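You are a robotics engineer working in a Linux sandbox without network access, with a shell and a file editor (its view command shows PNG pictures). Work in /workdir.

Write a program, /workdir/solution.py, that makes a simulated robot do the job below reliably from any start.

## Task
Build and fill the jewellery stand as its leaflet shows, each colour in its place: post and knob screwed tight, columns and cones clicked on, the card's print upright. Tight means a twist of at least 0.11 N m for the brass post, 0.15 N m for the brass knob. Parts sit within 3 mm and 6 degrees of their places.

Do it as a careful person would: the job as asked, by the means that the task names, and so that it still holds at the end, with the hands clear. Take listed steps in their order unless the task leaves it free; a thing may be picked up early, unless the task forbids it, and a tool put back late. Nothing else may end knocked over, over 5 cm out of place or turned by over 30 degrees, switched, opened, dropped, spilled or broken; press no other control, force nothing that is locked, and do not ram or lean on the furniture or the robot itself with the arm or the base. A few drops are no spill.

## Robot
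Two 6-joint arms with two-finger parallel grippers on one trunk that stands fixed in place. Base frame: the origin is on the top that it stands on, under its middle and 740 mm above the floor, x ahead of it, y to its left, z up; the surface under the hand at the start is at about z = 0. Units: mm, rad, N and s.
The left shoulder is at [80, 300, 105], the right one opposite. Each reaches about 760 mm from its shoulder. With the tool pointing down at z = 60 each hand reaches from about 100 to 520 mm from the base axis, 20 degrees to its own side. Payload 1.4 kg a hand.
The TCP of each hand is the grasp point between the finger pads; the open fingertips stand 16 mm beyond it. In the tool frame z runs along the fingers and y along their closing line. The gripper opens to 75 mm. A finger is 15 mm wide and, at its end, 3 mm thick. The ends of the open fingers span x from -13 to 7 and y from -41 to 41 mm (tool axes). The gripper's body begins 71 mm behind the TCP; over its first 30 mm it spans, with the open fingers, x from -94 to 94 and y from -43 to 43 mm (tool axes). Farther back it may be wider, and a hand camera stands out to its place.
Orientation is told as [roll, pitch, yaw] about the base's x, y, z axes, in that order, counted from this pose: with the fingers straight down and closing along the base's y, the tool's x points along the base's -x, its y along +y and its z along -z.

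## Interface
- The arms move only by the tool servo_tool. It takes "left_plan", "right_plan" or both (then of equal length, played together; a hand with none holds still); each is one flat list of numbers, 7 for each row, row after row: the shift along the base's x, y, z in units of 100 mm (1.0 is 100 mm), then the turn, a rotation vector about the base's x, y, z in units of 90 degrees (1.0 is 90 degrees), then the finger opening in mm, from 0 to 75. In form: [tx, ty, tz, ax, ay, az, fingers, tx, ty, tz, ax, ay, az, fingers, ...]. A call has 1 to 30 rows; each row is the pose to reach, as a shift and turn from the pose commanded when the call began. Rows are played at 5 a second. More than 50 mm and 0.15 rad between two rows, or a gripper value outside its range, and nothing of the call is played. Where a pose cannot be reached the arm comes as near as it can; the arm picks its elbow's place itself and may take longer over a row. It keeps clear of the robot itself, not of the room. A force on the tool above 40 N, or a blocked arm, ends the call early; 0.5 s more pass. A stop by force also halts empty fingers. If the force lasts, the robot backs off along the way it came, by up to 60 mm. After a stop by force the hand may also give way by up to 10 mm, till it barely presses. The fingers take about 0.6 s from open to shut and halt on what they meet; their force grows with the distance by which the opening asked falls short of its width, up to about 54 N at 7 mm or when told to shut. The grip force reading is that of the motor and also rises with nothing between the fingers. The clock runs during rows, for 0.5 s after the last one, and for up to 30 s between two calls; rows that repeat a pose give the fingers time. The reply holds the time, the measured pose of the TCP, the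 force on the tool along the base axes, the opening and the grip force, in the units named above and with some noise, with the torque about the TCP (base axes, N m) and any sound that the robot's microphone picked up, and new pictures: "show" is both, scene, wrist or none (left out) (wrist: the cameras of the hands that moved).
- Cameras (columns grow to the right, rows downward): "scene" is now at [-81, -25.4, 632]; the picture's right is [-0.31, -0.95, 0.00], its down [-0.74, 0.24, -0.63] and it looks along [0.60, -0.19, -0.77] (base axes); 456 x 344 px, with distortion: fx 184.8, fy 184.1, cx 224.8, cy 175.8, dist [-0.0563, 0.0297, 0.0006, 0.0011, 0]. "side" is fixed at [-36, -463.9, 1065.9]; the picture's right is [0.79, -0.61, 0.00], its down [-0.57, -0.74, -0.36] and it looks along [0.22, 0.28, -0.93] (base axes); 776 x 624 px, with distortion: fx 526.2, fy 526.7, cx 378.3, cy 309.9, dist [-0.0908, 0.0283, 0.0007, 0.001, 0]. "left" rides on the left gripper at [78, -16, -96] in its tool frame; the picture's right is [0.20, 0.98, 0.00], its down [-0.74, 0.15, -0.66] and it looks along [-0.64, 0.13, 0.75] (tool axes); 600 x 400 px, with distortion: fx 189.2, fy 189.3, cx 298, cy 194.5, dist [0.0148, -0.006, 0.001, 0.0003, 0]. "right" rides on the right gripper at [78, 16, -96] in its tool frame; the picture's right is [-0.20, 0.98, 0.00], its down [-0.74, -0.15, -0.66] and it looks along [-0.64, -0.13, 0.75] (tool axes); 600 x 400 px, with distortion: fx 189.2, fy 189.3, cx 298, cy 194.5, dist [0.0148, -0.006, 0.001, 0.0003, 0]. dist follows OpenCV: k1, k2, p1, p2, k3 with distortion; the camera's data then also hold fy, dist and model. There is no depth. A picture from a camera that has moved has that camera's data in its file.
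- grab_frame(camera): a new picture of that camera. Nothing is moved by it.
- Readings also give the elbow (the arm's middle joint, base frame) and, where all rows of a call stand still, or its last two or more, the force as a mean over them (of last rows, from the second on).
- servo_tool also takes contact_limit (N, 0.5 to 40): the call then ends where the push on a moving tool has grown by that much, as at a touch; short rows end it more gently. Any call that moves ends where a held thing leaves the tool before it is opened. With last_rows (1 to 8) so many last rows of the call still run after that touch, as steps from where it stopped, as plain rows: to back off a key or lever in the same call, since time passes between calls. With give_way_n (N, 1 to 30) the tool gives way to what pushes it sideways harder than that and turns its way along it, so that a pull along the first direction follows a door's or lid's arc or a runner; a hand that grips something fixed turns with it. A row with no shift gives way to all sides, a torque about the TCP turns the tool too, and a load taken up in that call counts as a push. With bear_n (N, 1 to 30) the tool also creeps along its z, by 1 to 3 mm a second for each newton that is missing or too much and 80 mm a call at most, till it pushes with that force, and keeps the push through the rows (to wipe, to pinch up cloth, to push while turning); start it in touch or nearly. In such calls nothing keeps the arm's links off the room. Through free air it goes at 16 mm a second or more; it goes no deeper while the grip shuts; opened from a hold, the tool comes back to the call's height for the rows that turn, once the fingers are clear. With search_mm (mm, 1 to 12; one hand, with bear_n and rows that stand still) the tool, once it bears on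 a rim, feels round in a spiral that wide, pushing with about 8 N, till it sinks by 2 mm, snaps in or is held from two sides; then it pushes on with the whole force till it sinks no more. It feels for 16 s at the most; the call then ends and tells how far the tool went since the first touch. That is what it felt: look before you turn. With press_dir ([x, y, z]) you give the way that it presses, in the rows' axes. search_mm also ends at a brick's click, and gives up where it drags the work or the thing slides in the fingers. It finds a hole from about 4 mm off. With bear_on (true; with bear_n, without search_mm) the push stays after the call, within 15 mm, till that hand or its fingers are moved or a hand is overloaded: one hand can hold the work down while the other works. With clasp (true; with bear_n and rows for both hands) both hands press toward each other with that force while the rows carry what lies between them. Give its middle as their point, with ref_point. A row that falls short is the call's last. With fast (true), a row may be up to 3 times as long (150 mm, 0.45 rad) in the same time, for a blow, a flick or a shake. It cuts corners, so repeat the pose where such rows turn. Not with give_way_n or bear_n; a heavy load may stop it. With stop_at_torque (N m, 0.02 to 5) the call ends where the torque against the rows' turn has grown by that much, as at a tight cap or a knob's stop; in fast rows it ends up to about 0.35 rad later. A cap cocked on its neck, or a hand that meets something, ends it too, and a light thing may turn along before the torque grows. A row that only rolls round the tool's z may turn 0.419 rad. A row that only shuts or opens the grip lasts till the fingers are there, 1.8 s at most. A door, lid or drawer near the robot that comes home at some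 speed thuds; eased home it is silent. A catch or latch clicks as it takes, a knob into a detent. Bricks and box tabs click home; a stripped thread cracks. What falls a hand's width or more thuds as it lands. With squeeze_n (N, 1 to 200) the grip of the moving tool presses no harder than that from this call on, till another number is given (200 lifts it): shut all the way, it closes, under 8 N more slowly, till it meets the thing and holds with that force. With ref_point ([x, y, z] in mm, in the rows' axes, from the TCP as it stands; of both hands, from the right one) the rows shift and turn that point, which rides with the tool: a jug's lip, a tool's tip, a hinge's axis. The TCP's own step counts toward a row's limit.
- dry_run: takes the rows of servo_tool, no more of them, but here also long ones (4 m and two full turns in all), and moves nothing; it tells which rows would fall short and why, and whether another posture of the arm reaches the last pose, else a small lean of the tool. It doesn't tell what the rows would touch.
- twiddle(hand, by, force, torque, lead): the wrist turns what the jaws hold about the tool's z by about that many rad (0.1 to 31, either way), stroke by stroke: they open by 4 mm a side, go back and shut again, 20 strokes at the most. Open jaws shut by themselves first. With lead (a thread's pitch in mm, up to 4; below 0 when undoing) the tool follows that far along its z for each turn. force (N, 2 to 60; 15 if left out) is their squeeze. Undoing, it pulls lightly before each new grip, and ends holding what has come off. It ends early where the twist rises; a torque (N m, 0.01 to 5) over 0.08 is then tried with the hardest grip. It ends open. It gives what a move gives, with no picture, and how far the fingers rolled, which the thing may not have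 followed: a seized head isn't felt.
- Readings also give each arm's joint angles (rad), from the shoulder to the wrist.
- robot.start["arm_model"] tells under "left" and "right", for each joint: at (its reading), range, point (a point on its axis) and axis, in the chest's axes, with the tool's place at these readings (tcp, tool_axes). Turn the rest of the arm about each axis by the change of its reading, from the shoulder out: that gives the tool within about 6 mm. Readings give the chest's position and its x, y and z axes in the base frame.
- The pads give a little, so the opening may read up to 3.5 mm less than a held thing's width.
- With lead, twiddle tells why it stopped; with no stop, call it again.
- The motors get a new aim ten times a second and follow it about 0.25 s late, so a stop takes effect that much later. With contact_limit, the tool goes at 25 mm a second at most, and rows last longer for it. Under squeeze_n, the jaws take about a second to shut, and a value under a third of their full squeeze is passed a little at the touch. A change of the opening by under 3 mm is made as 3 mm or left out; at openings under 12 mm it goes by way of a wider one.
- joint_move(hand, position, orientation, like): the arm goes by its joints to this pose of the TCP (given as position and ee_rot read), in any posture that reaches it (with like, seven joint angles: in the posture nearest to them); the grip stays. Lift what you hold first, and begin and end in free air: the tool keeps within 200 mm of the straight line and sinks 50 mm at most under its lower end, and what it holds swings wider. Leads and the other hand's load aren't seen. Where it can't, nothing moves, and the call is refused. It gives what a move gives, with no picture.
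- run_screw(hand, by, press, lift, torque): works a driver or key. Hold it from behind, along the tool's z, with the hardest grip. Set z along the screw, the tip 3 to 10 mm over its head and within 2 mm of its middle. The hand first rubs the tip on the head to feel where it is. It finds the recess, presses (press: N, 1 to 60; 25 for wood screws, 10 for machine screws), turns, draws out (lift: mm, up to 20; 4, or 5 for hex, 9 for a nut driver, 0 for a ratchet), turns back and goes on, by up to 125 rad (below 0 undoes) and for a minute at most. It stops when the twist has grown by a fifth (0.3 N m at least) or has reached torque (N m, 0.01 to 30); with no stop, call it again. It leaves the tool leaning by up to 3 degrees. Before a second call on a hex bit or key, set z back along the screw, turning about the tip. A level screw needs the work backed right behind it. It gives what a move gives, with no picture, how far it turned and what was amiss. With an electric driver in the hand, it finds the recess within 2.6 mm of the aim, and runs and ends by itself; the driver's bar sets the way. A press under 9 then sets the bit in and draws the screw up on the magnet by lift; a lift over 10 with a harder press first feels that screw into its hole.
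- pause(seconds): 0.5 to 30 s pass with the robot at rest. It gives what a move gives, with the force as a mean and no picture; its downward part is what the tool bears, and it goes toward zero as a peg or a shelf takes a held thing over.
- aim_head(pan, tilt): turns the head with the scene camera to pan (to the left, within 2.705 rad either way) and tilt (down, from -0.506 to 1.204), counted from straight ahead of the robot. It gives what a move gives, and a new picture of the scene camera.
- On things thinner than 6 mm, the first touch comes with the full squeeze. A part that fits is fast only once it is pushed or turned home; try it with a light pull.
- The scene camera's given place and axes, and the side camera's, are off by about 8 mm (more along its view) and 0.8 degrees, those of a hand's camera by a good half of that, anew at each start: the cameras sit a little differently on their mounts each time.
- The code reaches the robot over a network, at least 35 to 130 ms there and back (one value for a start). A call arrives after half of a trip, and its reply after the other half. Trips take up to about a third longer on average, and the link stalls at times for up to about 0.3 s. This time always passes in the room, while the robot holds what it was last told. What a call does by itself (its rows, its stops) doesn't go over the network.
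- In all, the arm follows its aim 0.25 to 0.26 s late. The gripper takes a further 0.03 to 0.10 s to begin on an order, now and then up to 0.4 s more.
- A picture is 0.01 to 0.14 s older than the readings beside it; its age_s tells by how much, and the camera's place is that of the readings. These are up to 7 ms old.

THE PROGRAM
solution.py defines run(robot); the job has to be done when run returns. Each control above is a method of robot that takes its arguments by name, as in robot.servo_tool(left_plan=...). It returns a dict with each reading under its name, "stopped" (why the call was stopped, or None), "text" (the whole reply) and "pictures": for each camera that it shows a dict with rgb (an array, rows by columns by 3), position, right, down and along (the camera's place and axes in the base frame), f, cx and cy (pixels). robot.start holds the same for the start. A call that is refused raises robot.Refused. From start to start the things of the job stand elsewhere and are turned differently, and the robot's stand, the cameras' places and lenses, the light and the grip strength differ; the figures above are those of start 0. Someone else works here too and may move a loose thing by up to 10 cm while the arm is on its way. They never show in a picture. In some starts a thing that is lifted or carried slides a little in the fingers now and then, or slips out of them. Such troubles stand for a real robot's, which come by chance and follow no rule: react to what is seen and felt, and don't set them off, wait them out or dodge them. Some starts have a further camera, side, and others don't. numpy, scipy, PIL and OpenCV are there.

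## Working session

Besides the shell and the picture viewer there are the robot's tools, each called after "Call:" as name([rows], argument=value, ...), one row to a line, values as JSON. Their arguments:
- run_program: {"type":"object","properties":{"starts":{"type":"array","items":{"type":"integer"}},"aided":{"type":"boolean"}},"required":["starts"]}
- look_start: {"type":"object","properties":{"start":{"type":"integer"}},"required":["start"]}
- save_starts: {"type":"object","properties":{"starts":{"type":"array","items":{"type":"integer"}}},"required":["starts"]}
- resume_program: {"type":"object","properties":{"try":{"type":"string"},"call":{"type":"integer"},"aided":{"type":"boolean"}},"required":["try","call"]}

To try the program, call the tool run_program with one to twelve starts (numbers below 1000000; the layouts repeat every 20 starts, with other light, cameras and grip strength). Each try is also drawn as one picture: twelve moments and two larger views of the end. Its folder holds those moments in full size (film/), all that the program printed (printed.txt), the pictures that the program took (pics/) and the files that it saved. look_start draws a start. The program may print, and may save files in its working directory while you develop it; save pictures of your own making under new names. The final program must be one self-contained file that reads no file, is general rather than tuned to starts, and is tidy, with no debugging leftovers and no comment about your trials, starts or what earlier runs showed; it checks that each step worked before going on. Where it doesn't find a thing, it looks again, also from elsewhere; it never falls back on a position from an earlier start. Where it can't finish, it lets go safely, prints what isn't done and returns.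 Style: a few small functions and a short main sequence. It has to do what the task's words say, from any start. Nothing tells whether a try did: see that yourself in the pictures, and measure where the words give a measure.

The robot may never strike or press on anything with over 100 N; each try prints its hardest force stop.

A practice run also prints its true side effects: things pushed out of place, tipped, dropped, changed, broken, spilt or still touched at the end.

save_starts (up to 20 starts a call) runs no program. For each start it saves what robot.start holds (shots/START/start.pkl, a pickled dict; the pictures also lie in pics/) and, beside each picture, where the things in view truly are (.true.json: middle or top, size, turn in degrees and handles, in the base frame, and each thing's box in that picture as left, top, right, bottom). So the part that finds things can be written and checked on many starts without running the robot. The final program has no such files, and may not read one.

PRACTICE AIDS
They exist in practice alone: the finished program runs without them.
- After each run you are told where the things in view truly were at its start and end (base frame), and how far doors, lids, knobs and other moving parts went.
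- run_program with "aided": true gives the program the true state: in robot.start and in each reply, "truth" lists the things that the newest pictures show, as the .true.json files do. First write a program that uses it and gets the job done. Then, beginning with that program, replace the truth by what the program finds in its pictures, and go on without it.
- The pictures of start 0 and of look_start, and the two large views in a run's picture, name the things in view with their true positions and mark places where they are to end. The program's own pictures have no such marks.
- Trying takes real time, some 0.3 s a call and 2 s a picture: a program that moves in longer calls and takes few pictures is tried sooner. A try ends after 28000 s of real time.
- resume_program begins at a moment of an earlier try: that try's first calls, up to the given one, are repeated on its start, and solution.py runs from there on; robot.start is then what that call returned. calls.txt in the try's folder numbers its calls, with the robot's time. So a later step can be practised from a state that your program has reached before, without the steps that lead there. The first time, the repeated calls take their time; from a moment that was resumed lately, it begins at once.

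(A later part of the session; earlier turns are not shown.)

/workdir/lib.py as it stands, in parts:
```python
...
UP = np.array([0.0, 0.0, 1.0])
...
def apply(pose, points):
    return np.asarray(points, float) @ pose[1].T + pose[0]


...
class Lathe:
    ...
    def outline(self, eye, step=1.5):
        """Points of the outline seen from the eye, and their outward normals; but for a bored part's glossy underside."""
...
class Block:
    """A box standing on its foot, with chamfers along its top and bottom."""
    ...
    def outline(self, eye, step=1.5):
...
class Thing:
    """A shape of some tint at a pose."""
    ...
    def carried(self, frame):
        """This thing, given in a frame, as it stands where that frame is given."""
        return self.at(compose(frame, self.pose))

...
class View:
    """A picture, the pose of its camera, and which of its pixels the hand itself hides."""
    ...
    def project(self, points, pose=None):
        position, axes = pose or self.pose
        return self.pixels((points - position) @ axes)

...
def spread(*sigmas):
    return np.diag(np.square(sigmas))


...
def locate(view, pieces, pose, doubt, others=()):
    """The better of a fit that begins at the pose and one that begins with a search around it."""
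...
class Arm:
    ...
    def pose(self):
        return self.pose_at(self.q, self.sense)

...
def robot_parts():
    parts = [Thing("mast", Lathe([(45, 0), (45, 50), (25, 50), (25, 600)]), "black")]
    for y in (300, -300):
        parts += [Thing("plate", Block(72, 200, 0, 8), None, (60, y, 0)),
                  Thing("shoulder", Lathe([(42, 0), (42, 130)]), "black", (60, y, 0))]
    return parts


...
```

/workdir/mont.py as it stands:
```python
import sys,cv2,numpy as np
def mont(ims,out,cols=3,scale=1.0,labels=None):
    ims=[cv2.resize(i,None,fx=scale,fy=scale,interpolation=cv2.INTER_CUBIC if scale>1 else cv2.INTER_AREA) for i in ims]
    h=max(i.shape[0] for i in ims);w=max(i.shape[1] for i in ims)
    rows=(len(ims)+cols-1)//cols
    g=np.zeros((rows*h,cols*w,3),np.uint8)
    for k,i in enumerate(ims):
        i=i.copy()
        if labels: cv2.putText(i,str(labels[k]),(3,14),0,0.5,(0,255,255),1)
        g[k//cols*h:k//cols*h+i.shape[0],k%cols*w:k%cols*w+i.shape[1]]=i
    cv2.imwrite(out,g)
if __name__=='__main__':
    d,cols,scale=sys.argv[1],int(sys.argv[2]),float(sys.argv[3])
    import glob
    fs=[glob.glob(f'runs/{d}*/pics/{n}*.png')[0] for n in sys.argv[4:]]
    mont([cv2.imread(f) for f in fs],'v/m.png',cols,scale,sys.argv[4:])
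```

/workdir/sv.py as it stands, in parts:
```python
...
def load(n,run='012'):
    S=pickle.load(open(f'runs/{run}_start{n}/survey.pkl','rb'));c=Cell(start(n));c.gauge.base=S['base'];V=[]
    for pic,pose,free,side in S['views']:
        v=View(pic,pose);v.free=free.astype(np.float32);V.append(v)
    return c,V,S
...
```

```bash
cd /workdir; grep -v "found\|gauge slab True" runs/014_start0/dbg.txt | cut -c1-190 | head -120
```

```text
  reach 0 lack -15 [308.4 376.8 215. ] yaw 0.30 lean 0.50 top 215
  reach 0 lack -15 [ 249.8 -258.4  193.1] yaw 0.30 lean 0.17 top 193
  reach 0 lack -15 [ 257.8 -218.   166.2] yaw -0.60 lean 0.15 top 166
  reach 0 lack -10 [ 256.9 -180.7  141.2] yaw -1.10 lean 0.35 top 141
  reach 0 lack -5 [ 300.2 -242.7  143.4] yaw 0.30 lean 0.00 top 143
  reach 0 lack -5 [ 323.2 -281.8  141.2] yaw 1.70 lean 0.35 top 141
  reach 0 lack -11 [ 296.6 -267.2  166.2] yaw 1.10 lean 0.15 top 166
  reach 0 lack -15 [ 134.2 -413.7  161.2] yaw -0.87 lean 0.15 top 161
  reach 0 lack -15 [ 225.2 -555.7  223.9] yaw -0.94 lean 0.28 top 224
  reach 0 lack -15 [ 393.7 -461.3  198.9] yaw -0.40 lean 0.28 top 199
  reach 0 lack -15 [267.4 -71.4 223.9] yaw 0.89 lean 0.28 top 224
  reach 0 lack -15 [ 200.5 -518.8  215. ] yaw -1.00 lean 0.50 top 213
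  reach 0 lack -15 [250.7 139.6 225.9] yaw -0.77 lean 0.30 top 226
  reach 0 lack -15 [342.9 116.4 165.9] yaw -1.67 lean 0.30 top 166
  reach 0 lack -15 [232.   54.8 190.9] yaw 0.13 lean 0.30 top 191
  reach 0 lack -15 [314.9  77.9 136.3] yaw -0.77 lean 0.15 top 136
  reach 0 lack -15 [172.3 161.3 166.3] yaw -0.98 lean 0.15 top 166
  reach 0 lack -15 [368.3 222.4 203.9] yaw -0.30 lean 0.28 top 204
  gauge red bangle True 203 215 [ -4.5  22.4 -27.7  -6.4  25.2  27.5]
  gauge blue bangle False 0 0 [0. 0. 0. 0. 0. 0.]
  gauge yellow bangle True 235 278 [ -2.8  -2.4   3.8 -83.6 -11.9   9.6]
  gauge green bangle True 230 274 [ -2.4   1.6   0.4 -29.1 -48.8   3.1]
  gauge purple bangle True 216 258 [ -0.8  -1.7  -3.5 -46.1 -31.4  -0.9]
  gauge white bangle True 122 149 [  2.6   0.9   3.1 -31.9 -23.3  -0.3]
  gauge red bangle True 208 234 [ -2.2  -3.3   3.1 -33.   -9.   -3.2]
  gauge blue bangle True 191 218 [ -6.   -2.    8.4 -19.3  58.4   9.3]
  gauge yellow bangle True 146 200 [ -2.   -1.8  -0.9 -17.9 -42.6  -0.9]
  gauge green bangle True 233 304 [ -1.4  -1.4   3.1 -39.8 -18.5   0.1]
  gauge purple bangle True 218 262 [ -2.4  -1.9   0.1 -48.1   7.4  -1.2]
  gauge white bangle True 194 232 [  2.8  -1.    3.3 -28.  -13.5  -1.3]
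  gauge red bangle True 167 170 [  5.8  -2.5   1.1   2.  -44.6   1.3]
  gauge blue bangle True 152 161 [ -0.5   3.4   3.2  70.9 -11.   -4.2]
  gauge yellow bangle True 258 298 [  3.5   0.4  -0.2 -30.5 -77.3   0. ]
  gauge green bangle True 190 246 [  2.3   0.7  -1.6 -17.6 -29.   -1.3]
  gauge purple bangle True 225 252 [ -1.8  -1.2   0.8  14.4 -38.   -0.8]
  gauge white bangle True 179 216 [  2.1  -2.8   1.9 -12.1 -12.4  -3.1]
  gauge red bangle True 193 232 [  3.6  -3.2  -2.2 -19.2 -19.7  -0.1]
  gauge blue bangle False 0 0 [0. 0. 0. 0. 0. 0.]
  gauge yellow bangle True 235 288 [ -1.5   1.4   5.3 -67.3  24.6  -0. ]
  gauge green bangle True 249 286 [ -1.    0.1   3.1  -2.9 -46.    0. ]
  gauge purple bangle True 215 276 [ -2.1  -1.2   1.2 -11.7 -35.2  -0.5]
  gauge white bangle True 68 81 [  2.1  -0.4   2.7  -7.2 -41.   -0. ]
  gauge red bangle True 96 104 [  2.9   2.4  -1.3 -11.2 -49.8   3.1]
  gauge blue bangle True 229 285 [  0.5   0.6   2.4 -41.5 -30.7  -0.2]
  gauge yellow bangle True 146 226 [  4.4  -0.2  -4.2  49.1 -12.9   1.7]
  gauge green bangle True 123 137 [  2.8   0.7  -1.1   7.8 -28.4   0.2]
  gauge purple bangle True 155 161 [ -0.1  -0.3  -1.  -23.8 -30.8  -0.1]
  gauge white bangle False 0 0 [0. 0. 0. 0. 0. 0.]
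  gauge red bangle True 195 230 [ -4.2  -7.4  -2.5 -57.3   4.9  -3.8]
  gauge blue bangle False 0 0 [0. 0. 0. 0. 0. 0.]
  gauge yellow bangle False 0 0 [0. 0. 0. 0. 0. 0.]
  gauge green bangle True 183 212 [ -5.6  -5.7  -1.7 -54.9 -36.    0. ]
  gauge purple bangle True 205 251 [ -7.5  -3.9   1.  -54.5   3.5  -3.1]
  gauge white bangle True 187 228 [ -1.3  -4.9  -1.6 -34.7  -5.   -2.7]
  reach 0 lack -15 [308.4 376.8 215. ] yaw 0.30 lean 0.50 top 203
  reach 0 lack -15 [ 176.  -618.8  202.7] yaw -1.16 lean 0.28 top 201
pick post right [ 225.8 -683.6   11.2] cost 0.9 t89
  reach 0 lack 0 [ 225.5 -683.1  101. ] yaw -1.05 lean 0.20 top 140
  sight holder [ 88  53 114] [222  73 138] [-0.3  0.5  0.3 -8.2  0.5  1.1]
  sight holder [ 69  54 130] [218  77 138] [-0.4  0.8  0.6 -1.9  1.4 -5.4]
  settled 0 [-0.1 -0.5 -0.2] [  4.4   4.7 -19.9   6.3  -1.4  -0.7]
  down [-1.2  1.   0.2] t95 F[1.8, -7.9, 1.6] M[0.04, 0.0, 0.02] w50.2 f0 
  shut t97 F[1.1, -1.9, -0.7] M[-0.03, -0.04, 0.02] w20.9 f54 
  held [52] [87] [ 1.2 -0.7 -1.9  5.1 -6.5 -1.3]  [51] [ 2.1 -0.2 -5.5  5.1  4.3 -1.1] w 20.9
put post t98
  reach 0 lack 0 [ 332.5 -221.6  106.3] yaw 0.26 lean 0.19 top 185
  held [68] [121] [  0.8  -0.6  -0.6  11.3 -12.5  -2.4]  [68] [  2.9  -0.2  -2.8  13.  -31.   -2.5] w 20.9
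  held [60] [120] [  0.4  -0.6  -0.7   8.6 -11.4  -1.9] SLID [82] [   8.7   -1.5   -3.1   -2.9 -113.9   -0.3] w 20.9
  settled 1 [ 0.4  0.4 -0.3] [-3.5 -6.2 -8.9  7.8 -1.  -2.1]
  peck (0, 0) at [ 0.5  0.3 11.5] depth -1.1 t107 F[3.2, 0.8, 8.8] M[0.04, 0.07, 0.02] w20.9 f54 
  held [94] [130] [-2.4 -0.3 -2.6 -6.6 54.6 -0.7]  [91] [-4.7 -0.2 -0.7 -4.3 82.2 -0.2] w 20.9
  settled 4 [ 0.9 -0.3  0.1] [-2.4 -7.3 -3.2  7.8  2.  -1.8]
  peck (-1.5, 0) at [-3.9 -1.   7.8] depth 2.6 t115 F[4.5, 0.9, 1.9] M[0.1, 0.19, 0.0] w20.9 f54 
  lowered [-3.3 -1.6  7.9] t116 F[-3.1, -2.4, 0.2] M[0.1, 0.06, 0.05] w20.9 f54 
  placed post [134] [172] [ 0.   0.4  4.   0.8 -0.2 -0. ]
tighten post 0 34 t120
  reach 0 lack 0 [ 330.8 -223.2  112.5] yaw 0.26 lean 0.10 top 155
  placed post [137] [164] [-0.5  0.5  4.   3.  -0.7 -0. ]
  settled 1 [0.  0.  1.1] [-0.2 -0.6 -2.4 -0.  -0.7 -3.3]
  stroke [-0.1 -0.6  0.3] 3.28 t138 F[3.1, 1.6, 2.2] M[0.04, -0.15, 0.11] w20.9 f24 
  placed post [126] [165] [-0.5  0.5  3.6  3.8 -1.8 -0. ]
  settled 3 [-1.1  0.2  0. ] [ 1.2 -4.2  0.8 -4.2  3.5 -2.3]
  stroke [-0.5 -0.3  0.6] 3.29 t161 F[2.3, 1.3, 3.3] M[-0.07, 0.07, 0.04] w20.9 f26 
  placed post [139] [165] [-0.6  0.5  3.1  3.1 -0.1 -0. ]
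  settled 2 [ 0.7  0.6 -1.5] [-0.3 -2.8 -0.6  0.7  3.7  1.4]
  stroke [-0.3 -0.2 -2.8] 3.29 t182 F[3.2, 2.2, -0.6] M[0.07, -0.26, 0.09] w21.3 f26 
  placed post [137] [166] [-0.5  0.5  2.6  4.7 -3.8 -0. ]
  settled 1 [-0.2  0.3 -1. ] [-6.2 -0.7 -4.8  2.5 -0.3 -4.9]
  stroke [-0.9  0.8 -2. ] 3.28 t203 F[3.2, 1.3, -0.9] M[0.07, -0.14, 0.05] w20.9 f24 
  placed post [139] [165] [-0.5  0.4  2.1  1.9 -0.2  0. ]
  settled 1 [-0.1 -0.7  0.5] [-1.2 -1.3 -2.7  3.  -0.2 -4.1]
  stroke [-0.8  1.5 -0.9] 3.29 t223 F[3.1, 0.9, 0.9] M[0.09, -0.16, 0.05] w20.9 f25 
  placed post [130] [164] [-0.6  0.5  1.7  3.   0.1 -0. ]
  settled 0 [ 0.2 -0.7 -0.3] [-0.1 -4.  -2.3  3.4  0.  -7.8]
  stroke [-0.6  0.9 -0.6] 3.28 t241 F[2.7, 1.5, 2.1] M[0.07, -0.03, 0.05] w21.3 f26 
  placed post [135] [165] [-0.5  0.4  1.   1.4 -2.8  0. ]
  settled 0 [-0.9 -0.5  1. ] [-0.4 -1.7 -3.9  2.3  0.  -6.4]
  stroke [-0.1 -0.4  0.7] 3.28 t259 F[2.8, 1.6, 3.0] M[-0.05, -0.07, 0.05] w20.9 f26 
  twist [-5.6 -0.8 -5.   0.5  0.3 23.7] yaw -1.376 t262 F[-1.4, 0.4, -0.6] M[0.07, -0.39, 0.05] w20.5 f53 
  placed post [133] [165] [-0.6  0.7  0.5  3.5 -1.  -0. ]
  settled 0 [-0.6 -0.   0.6] [-0.7 -1.6 -2.8  1.7  0.  -5.5]
  STOP t279 F[-0.1, 0.9, -0.2] M[-0.12, 0.03, -0.27] w21.3 f27 stopped in row 18 (right hand): the torque grew by the amount asked; the commanded pose is now the measured one
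  stroke [-1.2  0.4 -0.4] 2.05 t280 F[-0.2, -0.2, 0.0] M[-0.05, -0.02, -0.04] w21.3 f26 
  twist [-4.  -1.4 -2.8  1.9 -3.  33.4] yaw -0.133 t283 F[-0.7, -1.7, -0.7] M[0.13, -0.06, 0.27] w20.9 f52 
  twist [-4.9 -0.8 -3.8  1.9 -0.9 36.5] yaw -0.142 t285 F[0.0, -0.4, 0.0] M[0.17, -0.12, 0.22] w20.9 f52 
  twist [-4.4 -1.6 -3.   1.4  0.5 34. ] yaw -0.156 t286 F[-0.5, -0.4, -0.1] M[0.21, -0.12, 0.24] w20.9 f53 
  twist [-6.3 -2.4 -2.   0.1 -2.3 35.1] yaw -0.165 t287 F[-2.0, -0.6, 0.4] M[0.22, -0.18, 0.25] w20.9 f52 
  twist [-6.1 -0.7 -3.9  1.9 -0.9 36.4] yaw -0.174 t289 F[-0.2, -1.4, 0.1] M[0.28, -0.15, 0.21] w20.9 f52 
  twist [-6.1 -2.1 -2.4  0.9 -0.6 40.4] yaw -0.179 t290 F[-1.4, -0.1, -0.4] M[0.24, -0.08, 0.31] w20.9 f52 
  twist [-7.  -1.6 -2.8  1.7 -1.2 44.5] yaw -0.179 t292 F[-0.8, 0.2, 0.1] M[0.17, -0.08, 0.34] w20.9 f52 
  twist [-6.7 -1.4 -2.9  1.8 -1.1 42.8] yaw -0.181 t293 F[-2.1, -0.2, 0.7] M[0.15, -0.09, 0.32] w20.9 f53 
  placed post [108] [158] [ 0.1  0.   1.  -0.  -3.5 -0. ]
  reach 0 lack -1 [ 260.9 -511.8  189.3] yaw -0.74 lean 0.15 top 190
pick dish right [ 311.  -533.2   -5.7] cost 0.0 t301
  reach 0 lack 0 [ 309.7 -532.    13.2] yaw -0.79 lean 0.20 top 110
  sight dish [129] [176] [-1.9  4.1  7.  -0.8  0.9 -0. ]
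  sight dish [117] [182] [-0.3  0.4  0.  -0.6  2.5 -0. ]
  settled 3 [-0.  -0.3  0.5] [ 4.4 -0.1  1.6 -5.5  2.2  1.6]
  down [ 0.1 -0.4  0.6] t310 F[0.1, 1.0, 2.6] M[0.04, 0.04, -0.03] w74.9 f0 
  shut t311 F[-0.3, 1.4, 3.9] M[0.05, -0.04, 0.0] w69.5 f53 
```

View /workdir/runs/014_start0/film.png

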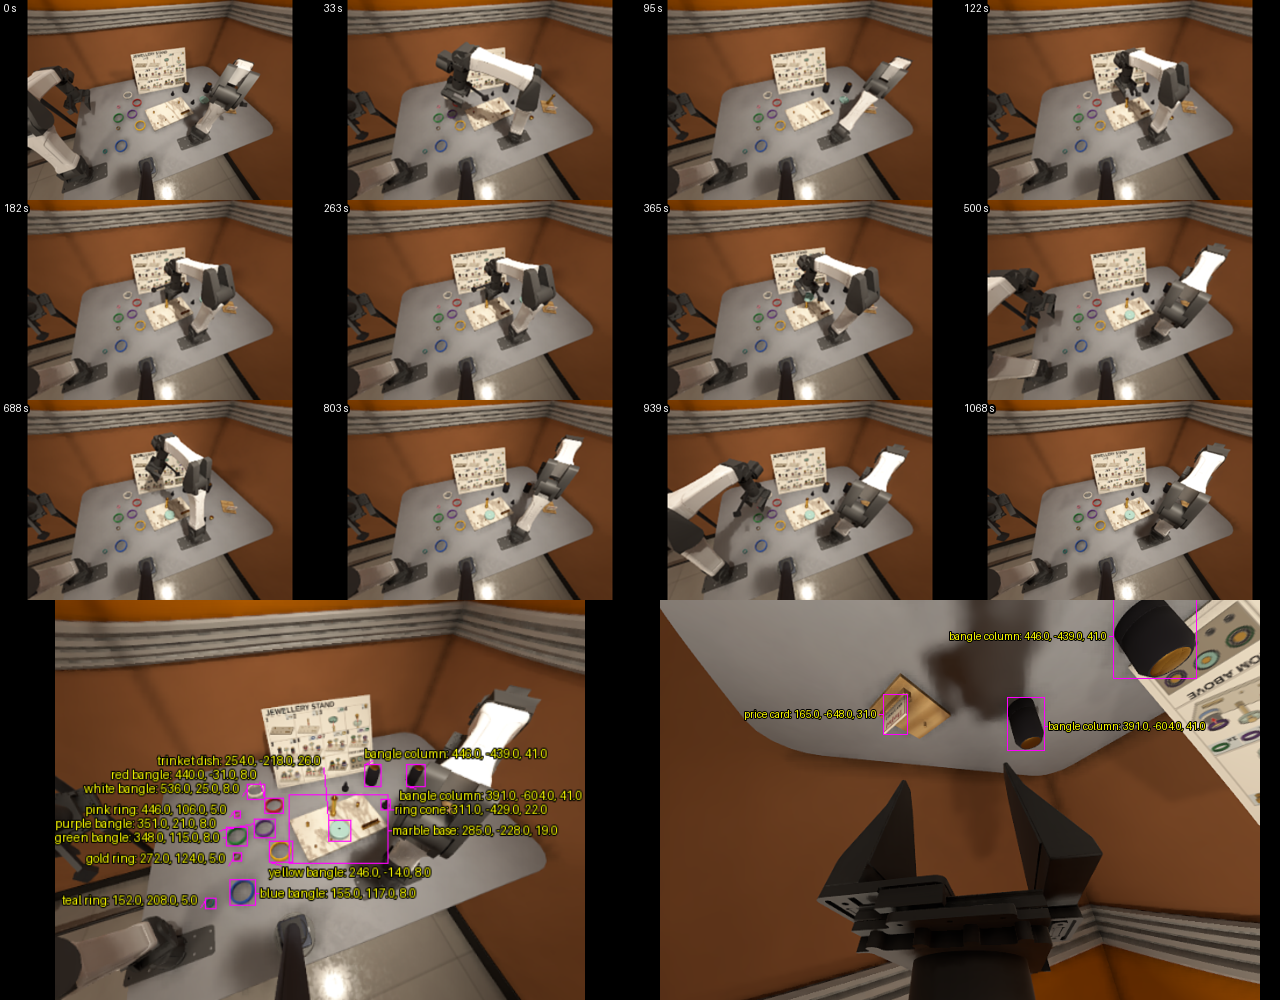

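```bash
cd /workdir; cat > lg.sh <<'EOF'
#!/bin/bash
# lg.sh RUN START [from-pattern] [count]
grep -v "^  found\|gauge slab True\|gauge .* bangle\|reach 0 lack [-0-7]\|settled [0-3]" runs/$1_start$2/dbg.txt | sed -n "/${3:-pick}/,\$p" | sed 's/  */ /g; s/\[ /[/g; s/ \]/]/g' | cut -c1-170 | head -${4:-60}
EOF
chmod +x lg.sh; ./lg.sh 014 0 "pick dish" 50; echo; ./lg.sh 014 1 pick 80
```

```text
pick dish right [311. -533.2 -5.7] cost 0.0 t301
 sight dish [129] [176] [-1.9 4.1 7. -0.8 0.9 -0.]
 sight dish [117] [182] [-0.3 0.4 0. -0.6 2.5 -0.]
 down [0.1 -0.4 0.6] t310 F[0.1, 1.0, 2.6] M[0.04, 0.04, -0.03] w74.9 f0 
 shut t311 F[-0.3, 1.4, 3.9] M[0.05, -0.04, 0.0] w69.5 f53 
 held [58] [85] [-1.7 -0.2 0.3 15.6 28. -3.6] [57] [-2.5 -0.4 -0. 14. 60.3 -3.4] w 69.5
put dish t313
 held [44] [92] [0.5 -0.9 2.3 15.8 13.5 -3.] SLID [62] [-5.4 -1. 7.8 28.1 13.9 -5.4] w 69.5
 held [58] [102] [-3.4 -0.2 2.2 8.4 20.5 -0.9] [61] [-5.9 -0.4 3.4 11.1 44.8 -0.8] w 69.5
 peck (0, 0) at [-0.4 -0.4 7.] depth 7.0 t322 F[3.7, 0.0, 2.7] M[-0.06, 0.05, -0.01] w69.5 f54 
 lowered [0.3 -0.9 7.1] t323 F[0.1, 1.1, 7.8] M[-0.05, -0.03, -0.04] w69.5 f54 
TROUBLE Trouble('the dish does not go down') t323
aside dish right [245. -510. 0.] gap 47
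 held [63] [99] [-0.3 0. -0.3 -2.5 -4.2 0.5] [59] [-0.3 -0. -0.3 -2.8 -4.3 0.8] w 69.5
 lower 2 [-0.5 -1.3 -1.5] t333 F[-1.8, -0.8, 1.1] M[0.05, 0.03, 0.05] w69.5 f53 
 lower 5 [-0.3 -1.2 1.1] t334 F[1.4, -2.5, 5.7] M[0.04, 0.11, 0.03] w69.5 f54 
 lower 8 [-0.5 -1.4 3.7] t336 F[1.7, -1.0, 8.4] M[-0.02, 0.21, 0.02] w69.5 f54 
pick dish right [239.8 -508.7 -6.7] cost 0.0 t341
 sight dish [84] [153] [0.2 3.7 6.1 1.1 -0.8 0.1]
 sight dish [93] [170] [-1.6 0.1 2.6 0.4 -1.3 -0.]
 down [0.4 -0.7 -0.2] t349 F[-0.2, 0.8, 2.1] M[0.04, 0.04, -0.02] w74.9 f0 
 shut t351 F[-0.1, 0.2, 4.3] M[0.06, -0.03, -0.03] w69.5 f54 
 held [44] [93] [-0.3 0. 1.6 -6.6 18.7 1.4] SLID [54] [-0.9 0.2 1.1 -13.2 63.1 3.] w 69.5
put dish t352
 held [48] [95] [-1. -1. 2.8 26.5 4.1 -4.9] SLID [65] [-3.4 -1.4 6.6 34.9 -33.2 -4.8] w 69.5
 held [62] [105] [-0.3 -0.2 0.7 4.3 -13. 0.1] [58] [-3.4 -0.4 2.5 7.4 9.5 0.3] w 69.5
 settled 4 [0.6 -0.7 0.1] [-2.2 -6. -0.3 -1.6 -2.5 -3.2]
 peck (0, 0) at [0.1 -1. 9.1] depth 4.9 t363 F[2.0, 0.9, 1.4] M[0.03, 0.03, -0.05] w69.5 f54 
 lowered [0.9 -0.6 7.9] t364 F[1.7, 0.3, 7.1] M[0.02, 0.04, 0.04] w69.5 f54 
TROUBLE Trouble('the dish does not go down') t364
aside dish right [245. -510. 0.] gap 49
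 held [46] [94] [0.3 0.4 -1.9 -13.8 4.5 1.5] SLID [56] [1. 0.3 -0.7 -18.9 -54.7 2.1] w 69.5
 lower 2 [1.6 -2.6 0.2] t374 F[-0.2, 0.0, 1.6] M[0.08, 0.0, 0.04] w69.5 f54 
 lower 5 [2.8 -2.7 1.8] t376 F[-1.1, -0.4, 2.0] M[0.08, -0.01, 0.06] w69.5 f54 
 lower 8 [2.7 -3.2 4.1] t377 F[-1.2, -0.2, 3.3] M[-0.01, -0.09, 0.03] w69.5 f54 
pick dish right [246.6 -513.3 -6.8] cost 0.0 t382
 sight dish [100] [155] [0.1 -0.4 6.4 1.4 0.3 0.2]
 sight dish [122] [190] [-2.2 4.3 2.7 0.9 1.4 0.]
 settled 4 [-0.1 0.2 -0.8] [2.9 2.6 -3.2 -4.3 0.5 -0.8]
 down [-1. 0.5 0.7] t394 F[0.1, -1.1, 2.0] M[0.0, 0.07, 0.0] w74.9 f0 
 shut t396 F[-0.5, -1.1, 4.5] M[0.09, -0.04, 0.04] w70.3 f54 
 held [65] [100] [-0.5 -0.2 1.9 15. 2.6 -3.1] [62] [-0.8 -0.3 2.2 14.4 -1.2 -3.] w 70.3
put dish t398
 held [37] [96] [-2.1 -0.2 2.4 11.8 10.1 -2.4] [43] [-3.7 -0.5 3.2 11.9 28.7 -2.6] w 70.3
 held [40] [99] [-2.5 -0.6 3.2 17.3 7.6 -3.4] SLID [50] [-4.3 -1.1 5.1 21.2 9.8 -4.3] w 70.3
 peck (0, 0) at [0.4 0.3 12.] depth 2.0 t407 F[2.9, 0.4, 3.3] M[-0.04, -0.03, 0.04] w70.3 f54 
 held [46] [97] [-0.7 -0.3 0.2 3. 15.6 0.3] [44] [-2.3 -0.1 0.4 6.4 45.6 -1.5] w 70.3
 settled 4 [-0.8 0.1 -0.1] [1.9 -3.5 -4.6 -0.5 0. 2.8]
 peck (-1.5, 0) at [-2.6 0.3 11.4] depth 2.6 t415 F[3.2, 0.0, 3.1] M[0.01, 0.06, 0.05] w70.3 f54 
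 held [43] [91] [-1.1 -0.2 -0.1 -0.9 25.5 0.9] [44] [-2.5 -0.1 -0. 3. 55.4 -0.7] w 70.3

pick column right [439. -448.4 1.5] cost 0.1 t90
 sight column [192] [192] [0.3 1.5 1.6 -3.1 -3.4 2.8]
 sight column [190] [191] [-0.5 0.3 0.1 -1.8 -1.8 0.2]
 down [-3. 2.1 -3.6] t97 F[-0.4, -0.1, 2.2] M[-0.04, 0.09, -0.06] w75.0 f0 
TROUBLE Trouble('the fingers do not get down beside the column') t97
pick column right [439.1 -447.1 2.1] cost 0.1 t106
 sight column [191] [192] [0.1 1.2 0.9 -1.1 -0.2 0.1]
 sight column [188] [189] [-0.5 -0.6 -1.8 -1.7 1.9 -0.2]
 down [1.2 0.9 1.9] t113 F[0.8, -0.4, 1.9] M[-0.04, 0.05, -0.05] w75.0 f0 
 shut t115 F[0.0, -1.0, 4.3] M[-0.02, 0.05, -0.01] w48.5 f52 
 held [117] [117] [1.4 -0.2 0.3 8.3 -2.4 -1.5] [117] [1.7 -0.2 0.2 9.2 -9.4 -1.6] w 48.5
put column t118
 held [113] [121] [1.5 -0.3 0.1 6.1 -1.7 -1.] [113] [1.8 -0.3 -0.1 7. -9.7 -1.2] w 48.5
 held [113] [121] [1.5 -0.3 0.1 6. -2. -1.] [113] [1.8 -0.3 -0.1 6.9 -9.9 -1.2] w 48.5
 peck (0, 0) at [-0.4 1.2 15.1] depth 4.4 t126 F[0.8, -0.2, 2.4] M[-0.01, 0.02, -0.02] w48.5 f53 
 lowered [-1.3 0.6 2.6] t128 F[1.2, -0.6, 2.1] M[0.01, 0.06, 0.05] w48.5 f53 
 press 15 [-1.4 0.3 0.3] t130 F[0.8, 1.9, 14.0] M[0.0, 0.09, 0.0] w48.5 f53 
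 press 21 [-1.5 0.7 -1.5] t132 F[1.5, 0.8, 18.6] M[0.06, 0.34, -0.02] w48.5 f52 heard: snap
 placed column [205] [219] [0.3 -0.2 1.4 5.8 3.7 -0.]
pick column right [463.9 -537.5 1.1] cost 1.2 t140
 sight column [221] [221] [0.5 -0.7 -1.1 -4.2 -1.6 2.2]
 sight column [219] [219] [-1. 0.1 0.2 -0.4 0.4 -0.]
 down [1.8 -0.1 0.5] t150 F[6.4, -2.3, 1.3] M[0.03, 0.05, 0.04] w75.0 f0 
 shut t152 F[3.8, -2.7, 0.6] M[0.02, -0.01, 0.01] w48.3 f53 
 held [125] [125] [0.4 -0.3 -0.1 6.3 -6.3 -1.6] [125] [0.6 -0.3 -0.2 6.8 -10.6 -1.8] w 48.3
put column t154
 held [115] [125] [0.3 -0.3 0.1 6.9 -2.1 -1.8] [115] [0.3 -0.3 0.1 7.1 -4.2 -1.9] w 48.3
 held [115] [126] [0. -0.3 0.3 7.1 3.4 -1.9] [115] [-0. -0.3 0.3 6.9 5.6 -1.9] w 48.3
 peck (0, 0) at [-0.5 0.4 11.7] depth 7.8 t162 F[0.0, -0.5, 1.1] M[0.03, 0.03, -0.06] w48.3 f52 
 lowered [-0.5 0.2 2.5] t164 F[1.1, 1.6, 3.1] M[0.02, 0.07, 0.07] w48.3 f52 
 press 15 [-1.4 0.4 0.9] t166 F[1.3, -0.6, 16.5] M[0.04, 0.06, -0.01] w48.3 f52 
 press 21 [-3.1 1.2 -1.2] t168 F[-0.2, -0.2, 19.6] M[0.03, 0.19, 0.01] w48.3 f52 heard: snap
 placed column [217] [219] [0.1 -0.5 1.2 9.1 -4. 0.2]
pick red bangle left [429.6 9.8 -1.] cost 0.3 t179
 sight red bangle [186] [256] [1.9 -2.8 4.3 -4.3 -3.3 -2.9]
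 sight red bangle [191] [262] [0.2 -0.1 1.3 -4.5 -4.6 -0.3]
 down [-1.6 -0.2 -0.5] t186 F[0.1, 0.3, 1.3] M[0.07, 0.02, 0.05] w75.0 f0 
 shut t187 F[-0.4, 1.3, 4.2] M[0.04, -0.04, 0.05] w68.3 f53 
 held [149] [196] [1.1 0.4 0.9 4.3 -34. -0.9] [149] [1.1 0.5 0.9 4.4 -34.8 -0.9] w 68.3
aside red bangle left [140. -30. 0.] gap 40
 held [126] [192] [1.4 -0.2 0.1 -7.8 -18.3 1.6] [126] [1.4 -0.2 0.2 -6.9 -19.5 1.4] w 68.3
 lower 2 [-0. 0.2 10.5] t194 F[-0.1, -4.6, 4.0] M[0.02, -0.09, -0.02] w68.3 f53 
pick red bangle right [134.6 -23.6 1.8] cost 0.0 t206
 sight red bangle [171] [248] [-1.9 -0. 2. 2.1 -0.2 0.5]
 sight red bangle [191] [278] [0.2 -0. -0.1 2.8 -0.6 0.]
 down [0.3 -0.9 -0.5] t216 F[-0.1, 0.4, 1.7] M[-0.04, -0.05, -0.01] w75.0 f0 
 shut t218 F[-1.1, -0.4, 3.2] M[-0.04, -0.09, -0.03] w68.3 f53 
 held [179] [218] [2.3 -0.6 0.6 -8.3 -70.9 0.8] [179] [2.3 -0.6 0.7 -8.7 -72.3 0.7] w 68.3
put red bangle t219
 held [174] [215] [1.5 0.1 1.2 8.9 -70.8 -0.5] [174] [1.4 0.1 1.4 7.9 -74.1 -0.3] w 68.3
 held [169] [214] [1.2 0.2 1.6 11.3 -72.3 -0.7] [172] [1.2 0.1 1.8 9.2 -77.9 -0.4] w 68.3
 settled 4 [0.3 -0.1 -0.1] [1. -3.7 -5.7 2.4 -2.1 0.9]
 peck (0, 0) at [-0.7 -0.5 75.3] depth 6.2 t231 F[4.9, 2.4, 1.2] M[-0.08, -0.02, -0.02] w68.3 f53 
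 held [79] [105] [2.3 -0.9 0.5 8.1 -58.8 0.4] [87] [2.4 -0.9 -0.1 8.3 -78. 0.6] w 68.3
 settled 4 [0.8 0.9 1.1] [3.1 -4.2 -5. -0.2 -1.3 4.8]
 lowered [1.8 2.6 0.4] t241 F[1.9, 0.0, 5.1] M[0.04, -0.07, -0.02] w68.3 f53 
 placed red bangle [117] [184] [-2.4 1.6 -0.4 5.6 -0.6 -0.3]
 placed red bangle [90] [143] [-1.8 1.2 -0.6 2.2 8.8 0.]
pick blue bangle left [244.2 122.9 2.5] cost 0.0 t257
 sight blue bangle [166] [266] [4.7 -4.1 2.7 -6.8 -10.9 -7.9]
 sight blue bangle [197] [280] [0.8 -0. 0. -4.6 -9.5 -0.4]
 settled 4 [-0.8 1.9 -2.1] [1.4 1.5 -7.6 0.3 -2.9 1.1]
 down [-2.4 0.3 -0.4] t268 F[1.0, 0.9, 2.4] M[-0.05, 0.05, 0.01] w75.0 f0 
 shut t270 F[1.2, 1.8, 3.8] M[-0.12, 0.14, 0.0] w67.6 f53 
 held [168] [214] [0.7 0.6 -0.3 3.5 -36.8 0.2] [168] [0.7 0.6 -0.3 3.8 -37.4 0.2] w 67.6
aside blue bangle left [140. -45. 0.] gap 45
 held [167] [206] [1. -0.2 -1.1 5.7 -25. -0.6] [166] [1. -0.2 -1.1 5.5 -25.1 -0.6] w 67.6
 lower 2 [1.1 -2.1 10.5] t276 F[-0.3, 0.5, 6.5] M[-0.08, 0.04, -0.05] w67.6 f54 
pick blue bangle right [137.5 -47.7 2.2] cost 0.0 t289
 sight blue bangle [189] [266] [-1.8 1.5 1. 2.4 -0.7 0.1]
 sight blue bangle [165] [278] [-0.5 -0.6 0.2 1.5 -1.5 -0.1]
 down [0. 0.6 0.5] t295 F[-0.4, 0.5, 1.2] M[-0.04, 0.03, 0.03] w75.0 f0 
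 shut t297 F[-0.3, 0.0, 4.3] M[0.06, 0.1, 0.01] w68.3 f53 
 held [150] [212] [1.1 -0.4 0.5 4. -75.8 0.] [150] [1.1 -0.5 0.7 2. -78.9 0.2] w 68.3
put blue bangle t299
 held [168] [207] [1.5 -0.2 -0.1 3.9 -60.7 -0.1] [169] [1.5 -0.2 -0.1 3.6 -62. -0.] w 68.3
 held [163] [207] [1.5 -0.2 0.1 4.6 -63.8 -0.1] [163] [1.4 -0.3 0.2 3.9 -65.7 -0.] w 68.3
 peck (0, 0) at [0.2 -1.7 75.8] depth 5.7 t307 F[-0.7, 1.2, 1.6] M[-0.05, 0.03, -0.07] w68.3 f53 
 held [71] [97] [0.3 -0.6 1.8 7.1 -111.9 0.2] [82] [1.4 -0.5 -1.3 5.1 -165.7 0.5] w 68.3
 lowered [-3.1 0.1 1.7] t315 F[1.1, 1.6, 6.4] M[-0.11, -0.06, -0.09] w68.3 f53 
```

```bash
cd /workdir; ./lg.sh 014 1 pick 200 | tail -n +81 | cut -c1-150; echo;  ./lg.sh 014 2 pick 70 | cut -c1-150; echo; ./lg.sh 014 3 pick 30 | cut -c1-150
```

```text
 placed blue bangle [122] [209] [-1.3 -2.3 -0.6 10.5 -6.6 0.2]
 placed blue bangle [83] [147] [0.1 -3.2 -0.1 11.2 2.4 0.1]
 placed blue bangle [93] [152] [-1.3 -3.9 -0.8 9.3 -6.7 0.2]
TROUBLE Trouble('the blue bangle is not on its place') t326
 placed blue bangle [112] [142] [-1.1 -4.2 -0.6 7.8 -4.6 -0.]
 placed blue bangle [83] [147] [0.1 -3.1 -0.1 11.9 3.8 0.2]
 placed blue bangle [94] [152] [-1.3 -3.9 -0.8 11.3 -5.9 0.2]
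pick blue bangle right [315.5 -337.4 10.4] cost 6.1 t338
 sight blue bangle [111] [112] [-2.3 1. 3.8 0. -0.1 0.]
 sight blue bangle [50] [100] [0.4 0.4 1.2 0. 0. 0.]
 settled 4 [0.9 0.6 -0.] [-2.4 -1.6 -3. -6.8 0.1 -1.]
 down [0.8 0.6 -1.7] t353 F[-0.8, 2.3, 5.3] M[0.04, 0.16, -0.13] w75.0 f0 
 shut t354 F[-1.0, 3.0, 6.2] M[0.2, 0.0, -0.01] w67.4 f53 
 held [156] [252] [2. -0.2 -1.5 17.1 52.7 8.2] [156] [1.9 -0.1 -1.8 15.3 64.3 7.2] w 67.4
put blue bangle t358
 held [168] [262] [2.3 -0. -1.4 13.4 30.1 7.3] [154] [2.6 -0. -1.5 9.4 16.4 5.2] w 67.4
 held [181] [265] [2.4 -0.1 -1.3 20.7 33.6 10.6] [181] [2.3 -0.1 -1.4 20.3 37.9 10.3] w 67.4
 peck (0, 0) at [0.2 -1.4 74.1] depth 7.4 t364 F[0.2, 1.2, 1.2] M[0.05, 0.02, -0.03] w67.4 f53 
 held [85] [85] [2.1 -0.2 -0.6 5.5 8.8 2.1] [82] [3. -0.2 -2.3 5. -5.6 1.8] w 67.4
 lowered [-1. -1.3 -1.9] t371 F[-1.0, -0.3, 2.4] M[0.01, 0.01, -0.01] w67.4 f53 
 placed blue bangle [111] [156] [2.3 -0.9 0.1 -3.2 -4.5 0.]
 placed blue bangle [79] [147] [2.8 -0.7 -0.3 13.1 -0.8 0.1]
 placed blue bangle [104] [147] [1.6 -1.7 -0.6 7.4 -7.8 0.1]
END 0 t386 cpu 50

pick cone right [225.9 -450.1 0.6] cost 0.0 t90
 sight cone [91] [101] [-0.4 0.8 0.9 -2.9 2.3 -0.4]
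 sight cone [97] [101] [-0.5 0.2 0.7 -2.5 2.6 -0.1]
 down [0.5 -0.8 -0.2] t96 F[-0.5, -0.8, 2.8] M[0.07, 0.0, -0.03] w39.9 f0 
 shut t98 F[-1.0, 0.2, 4.0] M[-0.02, 0.03, -0.04] w12.6 f60 
 held [50] [50] [0.6 -0.2 0.6 2.3 -21.2 -0.1] [50] [1.1 -0.1 0.3 4.1 -37.5 -0.2] w 12.6
put cone t100
 held [49] [50] [0.8 -0.2 0.4 1.6 -24.5 0.] [49] [1.6 -0.1 -0.2 3.5 -47.4 -0.1] w 12.6
 held [48] [50] [0.6 -0.2 0.5 2.3 -20.3 -0.] [48] [1.3 -0.1 0.1 4. -41.4 -0.2] w 12.6
 settled 4 [-0.6 -1.3 -0.8] [1.3 -2.3 0.2 -3. 0.4 1.4]
 peck (0, 0) at [-0.6 0.5 2.2] depth 5.7 t112 F[-1.8, -1.0, 3.6] M[-0.02, -0.01, -0.02] w12.6 f60 
 lowered [0.4 0.7 3.] t114 F[-2.3, -1.5, -0.9] M[-0.02, -0.03, -0.04] w12.6 f60 
 press 15 [-0.4 -0.2 0.8] t116 F[1.3, 0.6, 15.4] M[0.11, -0.11, 0.0] w12.6 f60 heard: snap
 placed cone [102] [105] [0.2 -0.2 1. 4.6 1.1 -0.1]
pick gold ring left [302.9 204.5 3.9] cost 0.0 t127
 sight gold ring [58] [79] [5.6 -5. -5.2 -0.3 -0.5 -0.]
 sight gold ring [55] [81] [1.9 -0.6 0.6 -0.1 -0.2 -0.]
 down [-0.3 -2.2 -1.9] t133 F[0.4, 0.0, 2.1] M[-0.01, 0.08, -0.06] w42.0 f0 
 shut t135 F[0.5, 1.2, 4.8] M[-0.06, 0.03, -0.02] w21.9 f60 
 held [18] [37] [3.5 0.1 0. -3.6 -30. 0.1] SLID [28] [6. 0. -2.7 -2.5 -109.3 -0.] w 21.9
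aside gold ring left [140. -30. 0.] gap 41
 held [22] [36] [-0.1 -0.1 0.4 4.5 21.1 -0.5] [26] [-0.5 -0.3 0.8 7.9 77.3 -1.5] w 21.9
 lower 2 [2.5 1.3 5.7] t142 F[-0.1, -4.2, 7.0] M[0.05, -0.05, -0.02] w21.9 f60 
pick gold ring right [142. -20.8 8.] cost 1.1 t155
 sight gold ring [70] [81] [-1.6 2.3 -2.8 0.8 -1. -0.]
 sight gold ring [65] [79] [0.5 0.5 -1.2 0.9 -1.1 -0.]
 down [0.3 -1.6 1.2] t161 F[1.1, 0.5, 2.2] M[-0.03, 0.1, -0.1] w42.6 f0 
 shut t162 F[-0.6, -0.8, 3.9] M[-0.05, 0.02, 0.0] w22.2 f60 
 held [21] [33] [1.1 0.1 0.3 0.1 -57.6 -0.1] [27] [-0.8 -0.2 3.8 2.1 -129.6 0.2] w 22.2
put gold ring t164
 held [20] [33] [1.3 0.1 -0. -1.1 -74.7 -0.] [21] [1.8 0.2 -0.3 -3.5 -108.6 -0.1] w 22.2
 held [19] [33] [1.2 0.2 0.2 -2.5 -62.4 -0.] [19] [1.6 0.2 -0.1 -3.3 -98. -0.1] w 22.2
 peck (0, 0) at [1.8 0.7 28.8] depth 4.7 t173 F[0.1, -0.1, 2.4] M[-0.06, -0.02, -0.01] w22.2 f60 
 lowered [-0.5 0.5 3.4] t176 F[0.1, 1.3, 7.2] M[0.01, -0.04, -0.05] w22.2 f60 
 placed gold ring [25] [58] [-0.8 1.9 -0. -0.2 -0.7 -0.]
pick card right [189. -664.5 8.5] cost 0.5 t185
 sight holder [91 90 119] [209 90 138] [-0.4 1.5 2.2 -8.4 -1. -4.8]
 sight holder [111 92 94] [211 94 138] [-0.2 -0.2 0.1 -1.7 -5.2 0.6]
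 down [-0.4 -2.2 -2.3] t192 F[0.5, -0.9, 1.4] M[0.03, 0.06, -0.01] w24.0 f0 
 shut t194 F[1.8, -1.8, 3.3] M[-0.02, -0.02, 0.01] w2.1 f60 
 held [59] [63] [0.8 -0.2 0. -2.3 5.4 0.] [59] [1.2 -0.1 -0.8 -1.7 2.7 1.3] w 2.1
put card t196
 held [0] [0] [0. 0. 0. 0. 0. 0.] [0] [0. 0. 0. 0. 0. 0.] w 2.1
 held [0] [0] [0. 0. 0. 0. 0. 0.] [0] [0. 0. 0. 0. 0. 0.] w 2.1
 peck (0, 0) at [1.1 0.2 6.2] depth 5.2 t205 F[0.2, -0.1, 1.8] M[0.04, 0.03, 0.06] w2.1 f60 
 lowered [0. -0.6 -0.5] t207 F[-0.6, -0.1, 3.3] M[0.02, 0.04, 0.05] w2.1 f60 
 placed card [3] [10] [-0.1 -0. -2.8 0.5 -0.7 -1.7]
 placed card [0] [0] [0. 0. 0. 0. 0. 0.]
 placed card [11] [23] [0.1 -0.1 -0.1 2.6 0.8 -3.8]
TROUBLE Trouble('the card is not on its place') t218
 placed card [3] [3] [-0.1 0.1 -0.6 -1.1 -1.4 3.1]
 placed card [0] [0] [0. 0. 0. 0. 0. 0.]
 placed card [11] [23] [0.1 -0.1 -0. 2.4 0.4 -0.4]
pick card right [309.6 -343.2 16.9] cost 1.0 t230
 sight card [3] [17] [0.9 -1.7 0.5 0. -0.1 4.]
TROUBLE Trouble('the card is not where it was') t234
 placed card [3] [3] [-0.1 0.1 -0.7 -1.2 -1.5 3.1]
 placed card [0] [0] [0. 0. 0. 0. 0. 0.]
 placed card [10] [22] [0.1 -0.1 -0.1 2.4 0.4 -0.6]
pick card right [550.7 -511.3 -2.3] cost 136.7 t258
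TROUBLE Trouble('the arm finds no way') t258
pick card right [550.7 -511.3 -2.3] cost 135.6 t265
TROUBLE Trouble('the arm finds no way') t265
pick card right [550.7 -511.3 -2.3] cost 135.5 t272
TROUBLE Trouble('the arm finds no way') t272
pick card right [550.7 -511.3 -2.3] cost 136.7 t279
TROUBLE Trouble('the arm finds no way') t279
pick card right [550.7 -511.3 -2.3] cost 135.9 t287
TROUBLE Trouble('the arm finds no way') t287
END 1 t290 cpu 52

pick card right [342.8 -638. 9.4] cost 2.1 t90
 sight holder [111 35 81] [219 101 138] [-4. 1.5 -0.3 -1.8 8.5 1.5]
 sight holder [117 36 79] [228 104 138] [0.1 -0.7 0.9 -2.5 1.2 -0.8]
 down [-0.6 1.2 -0.2] t100 F[4.3, -6.2, 0.2] M[0.0, 0.06, 0.06] w23.8 f0 
 shut t102 F[3.6, -6.0, 0.7] M[-0.01, 0.04, 0.01] w2.0 f57 
 held [61] [65] [1.6 -0.2 0.6 11.9 3.6 4.] [61] [2.5 -0.2 0.3 10.9 -23.7 4.1] w 2.0
put card t104
 held [0] [0] [0. 0. 0. 0. 0. 0.] [0] [0. 0. 0. 0. 0. 0.] w 2.0
 held [0] [0] [0. 0. 0. 0. 0. 0.] [0] [0. 0. 0. 0. 0. 0.] w 2.0
 peck (0, 0) at [-0.1 -0.6 7.1] depth 4.3 t113 F[0.1, -1.3, 4.5] M[0.13, 0.04, -0.01] w2.0 f58 
 lowered [-0.5 0.2 6.8] t114 F[1.4, -1.2, 11.6] M[0.2, 0.1, 0.0] w2.0 f58 
TROUBLE Trouble('the card does not go down') t114
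aside card right [185. -555. 0.] gap 51
 held [44] [69] [3.4 0.1 0.2 -40.7 17.8 -3.] [47] [5.3 0.5 -2.1 -35.1 63.6 6.7] w 2.0
 lower 2 [0.9 2.4 3.4] t127 F[-0.5, -1.4, 6.7] M[0.2, 0.1, 0.02] w2.0 f58 
pick card right [185.1 -549.5 3.2] cost 0.7 t133
 sight card [105] [138] [0. -1.7 -3.1 -2.5 6.1 -16.2]
 sight card [105] [138] [-0.4 -0.2 -0.5 -1.3 2.1 -0.6]
 down [-0.6 -0.6 0.3] t140 F[0.7, 0.4, 1.8] M[0.02, -0.04, 0.04] w24.1 f0 
 shut t141 F[1.0, -0.1, 2.4] M[0.06, 0.0, 0.04] w2.0 f58 
 held [24] [68] [2.8 0.2 -0.5 -55.6 32.3 -13.] SLID [35] [6. 0.9 -5.4 -59.1 84.2 7.9] w 2.0
put card t143
 held [0] [0] [0. 0. 0. 0. 0. 0.] [0] [0. 0. 0. 0. 0. 0.] w 2.0
 held [0] [0] [0. 0. 0. 0. 0. 0.] [0] [0. 0. 0. 0. 0. 0.] w 2.0
 peck (0, 0) at [-1. 3.1 6.] depth 5.4 t152 F[0.4, -1.2, 6.0] M[-0.16, 0.0, 0.04] w2.0 f58 
 lowered [3.5 0.8 5.6] t154 F[1.1, 1.0, 10.6] M[-0.32, 0.06, -0.06] w2.0 f58 
TROUBLE Trouble('the card does not go down') t154
aside card right [185. -555. 0.] gap 49
 held [41] [66] [-1.2 -0.3 -0.2 22.5 -4.2 -2.6] [43] [-2. -0.4 -0.1 20.1 -37.7 -5.6] w 2.0
 lower 2 [-1.3 -0.4 8.2] t167 F[1.2, -2.4, 9.8] M[0.16, 0.19, -0.06] w2.0 f57 
```

```bash
cd /workdir; cat > vw.py <<'EOF'
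import lib, pickle, glob, sys
from lib import *
from mont import mont
def unflat(x):
    if isinstance(x, tuple) and len(x) == 5 and isinstance(x[0], str):
        return Thing(x[1], getattr(lib, x[2][0]) if x[2] else OTHER[x[1]], x[3], *x[4])
    return [unflat(y) for y in x] if isinstance(x, list) else x
OTHER = {t.name: t.shape for t in robot_parts()}; OTHER['unseen parts'] = Block(1, 1, 0, 1)
def views(run, n):
    out, f = [], open(f'runs/{run}_start{n}/views.pkl', 'rb')
    while True:
        try: tag, t, pic, pose, free, k = pickle.load(f)
        except EOFError: return out
        pic['rgb'] = cv2.imdecode(pic['rgb'], 1); v = View(pic, pose); v.free = cv2.imdecode(free, 0).astype(np.float32)
        v.tag, v.t, v.k = tag, t, {a: unflat(b) for a, b in k.items()}
        v.name = v.k['pieces'][0].name if 'pieces' in v.k else ''
        out.append(v)
def crop(v, sets, z=4, size=110, at=None, gain=1.0):
    """sets: list of (things, colour)"""
    t = sets[0][0][0]
    c = v.project(apply(t.pose, UP * t.shape.height / 2)) if at is None else at
    x0, y0 = int(np.clip(c[0] - size / 2, 0, 600 - size)), int(np.clip(c[1] - size / 2, 0, 400 - size))
    im = cv2.resize(np.uint8(np.clip(v.picture['rgb'][y0:y0 + size, x0:x0 + size, ::-1] * gain, 0, 255)), None, fx=z, fy=z, interpolation=cv2.INTER_CUBIC)
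    for things, col in sets:
        for t in things:
            for a in v.project(t.outline(v.pose[0], 2.5)[0]):
                if abs(a).max() < 2000: cv2.circle(im, tuple(np.round((a - [x0, y0] + .5) * z - .5).astype(int)), 1, col, -1)
    return im
def show(V, z=4, size=110, cols=3, fit=True):
    ims = []
    for v in V:
        k = v.k; sets = [([p.carried(k['pose']) for p in k['pieces']], (0, 0, 255))]
        if fit:
            d = k['doubt'] if np.ndim(k['doubt']) else spread(k['doubt'], k['doubt'], min(k['doubt'], 3), .004, .004, k['doubt'] / 200)
            f = locate(v, k['pieces'], k['pose'], d, k['others']); sets.append(([p.carried(f.pose) for p in k['pieces']], (0, 255, 0)))
        ims.append(crop(v, sets, z, size))
    mont(ims, 'v/m.png', cols, 1, ['%s %s t%.0f' % (v.tag, v.name, v.t) for v in V])
if __name__ == '__main__':
    run, n, tag, name = sys.argv[1:5]; a = [int(x) for x in sys.argv[5:]] + [0, 6, 4, 110, 3, 1][len(sys.argv) - 5:]
    V = [v for v in views(run, n) if v.tag == tag and name in v.name]
    print(len(V)); show(V[a[0]:a[1]], a[2], a[3], a[4], a[5])
EOF
python3 vw.py 014 0 held post 0 4 4 130 2 0
```

```text
4
```

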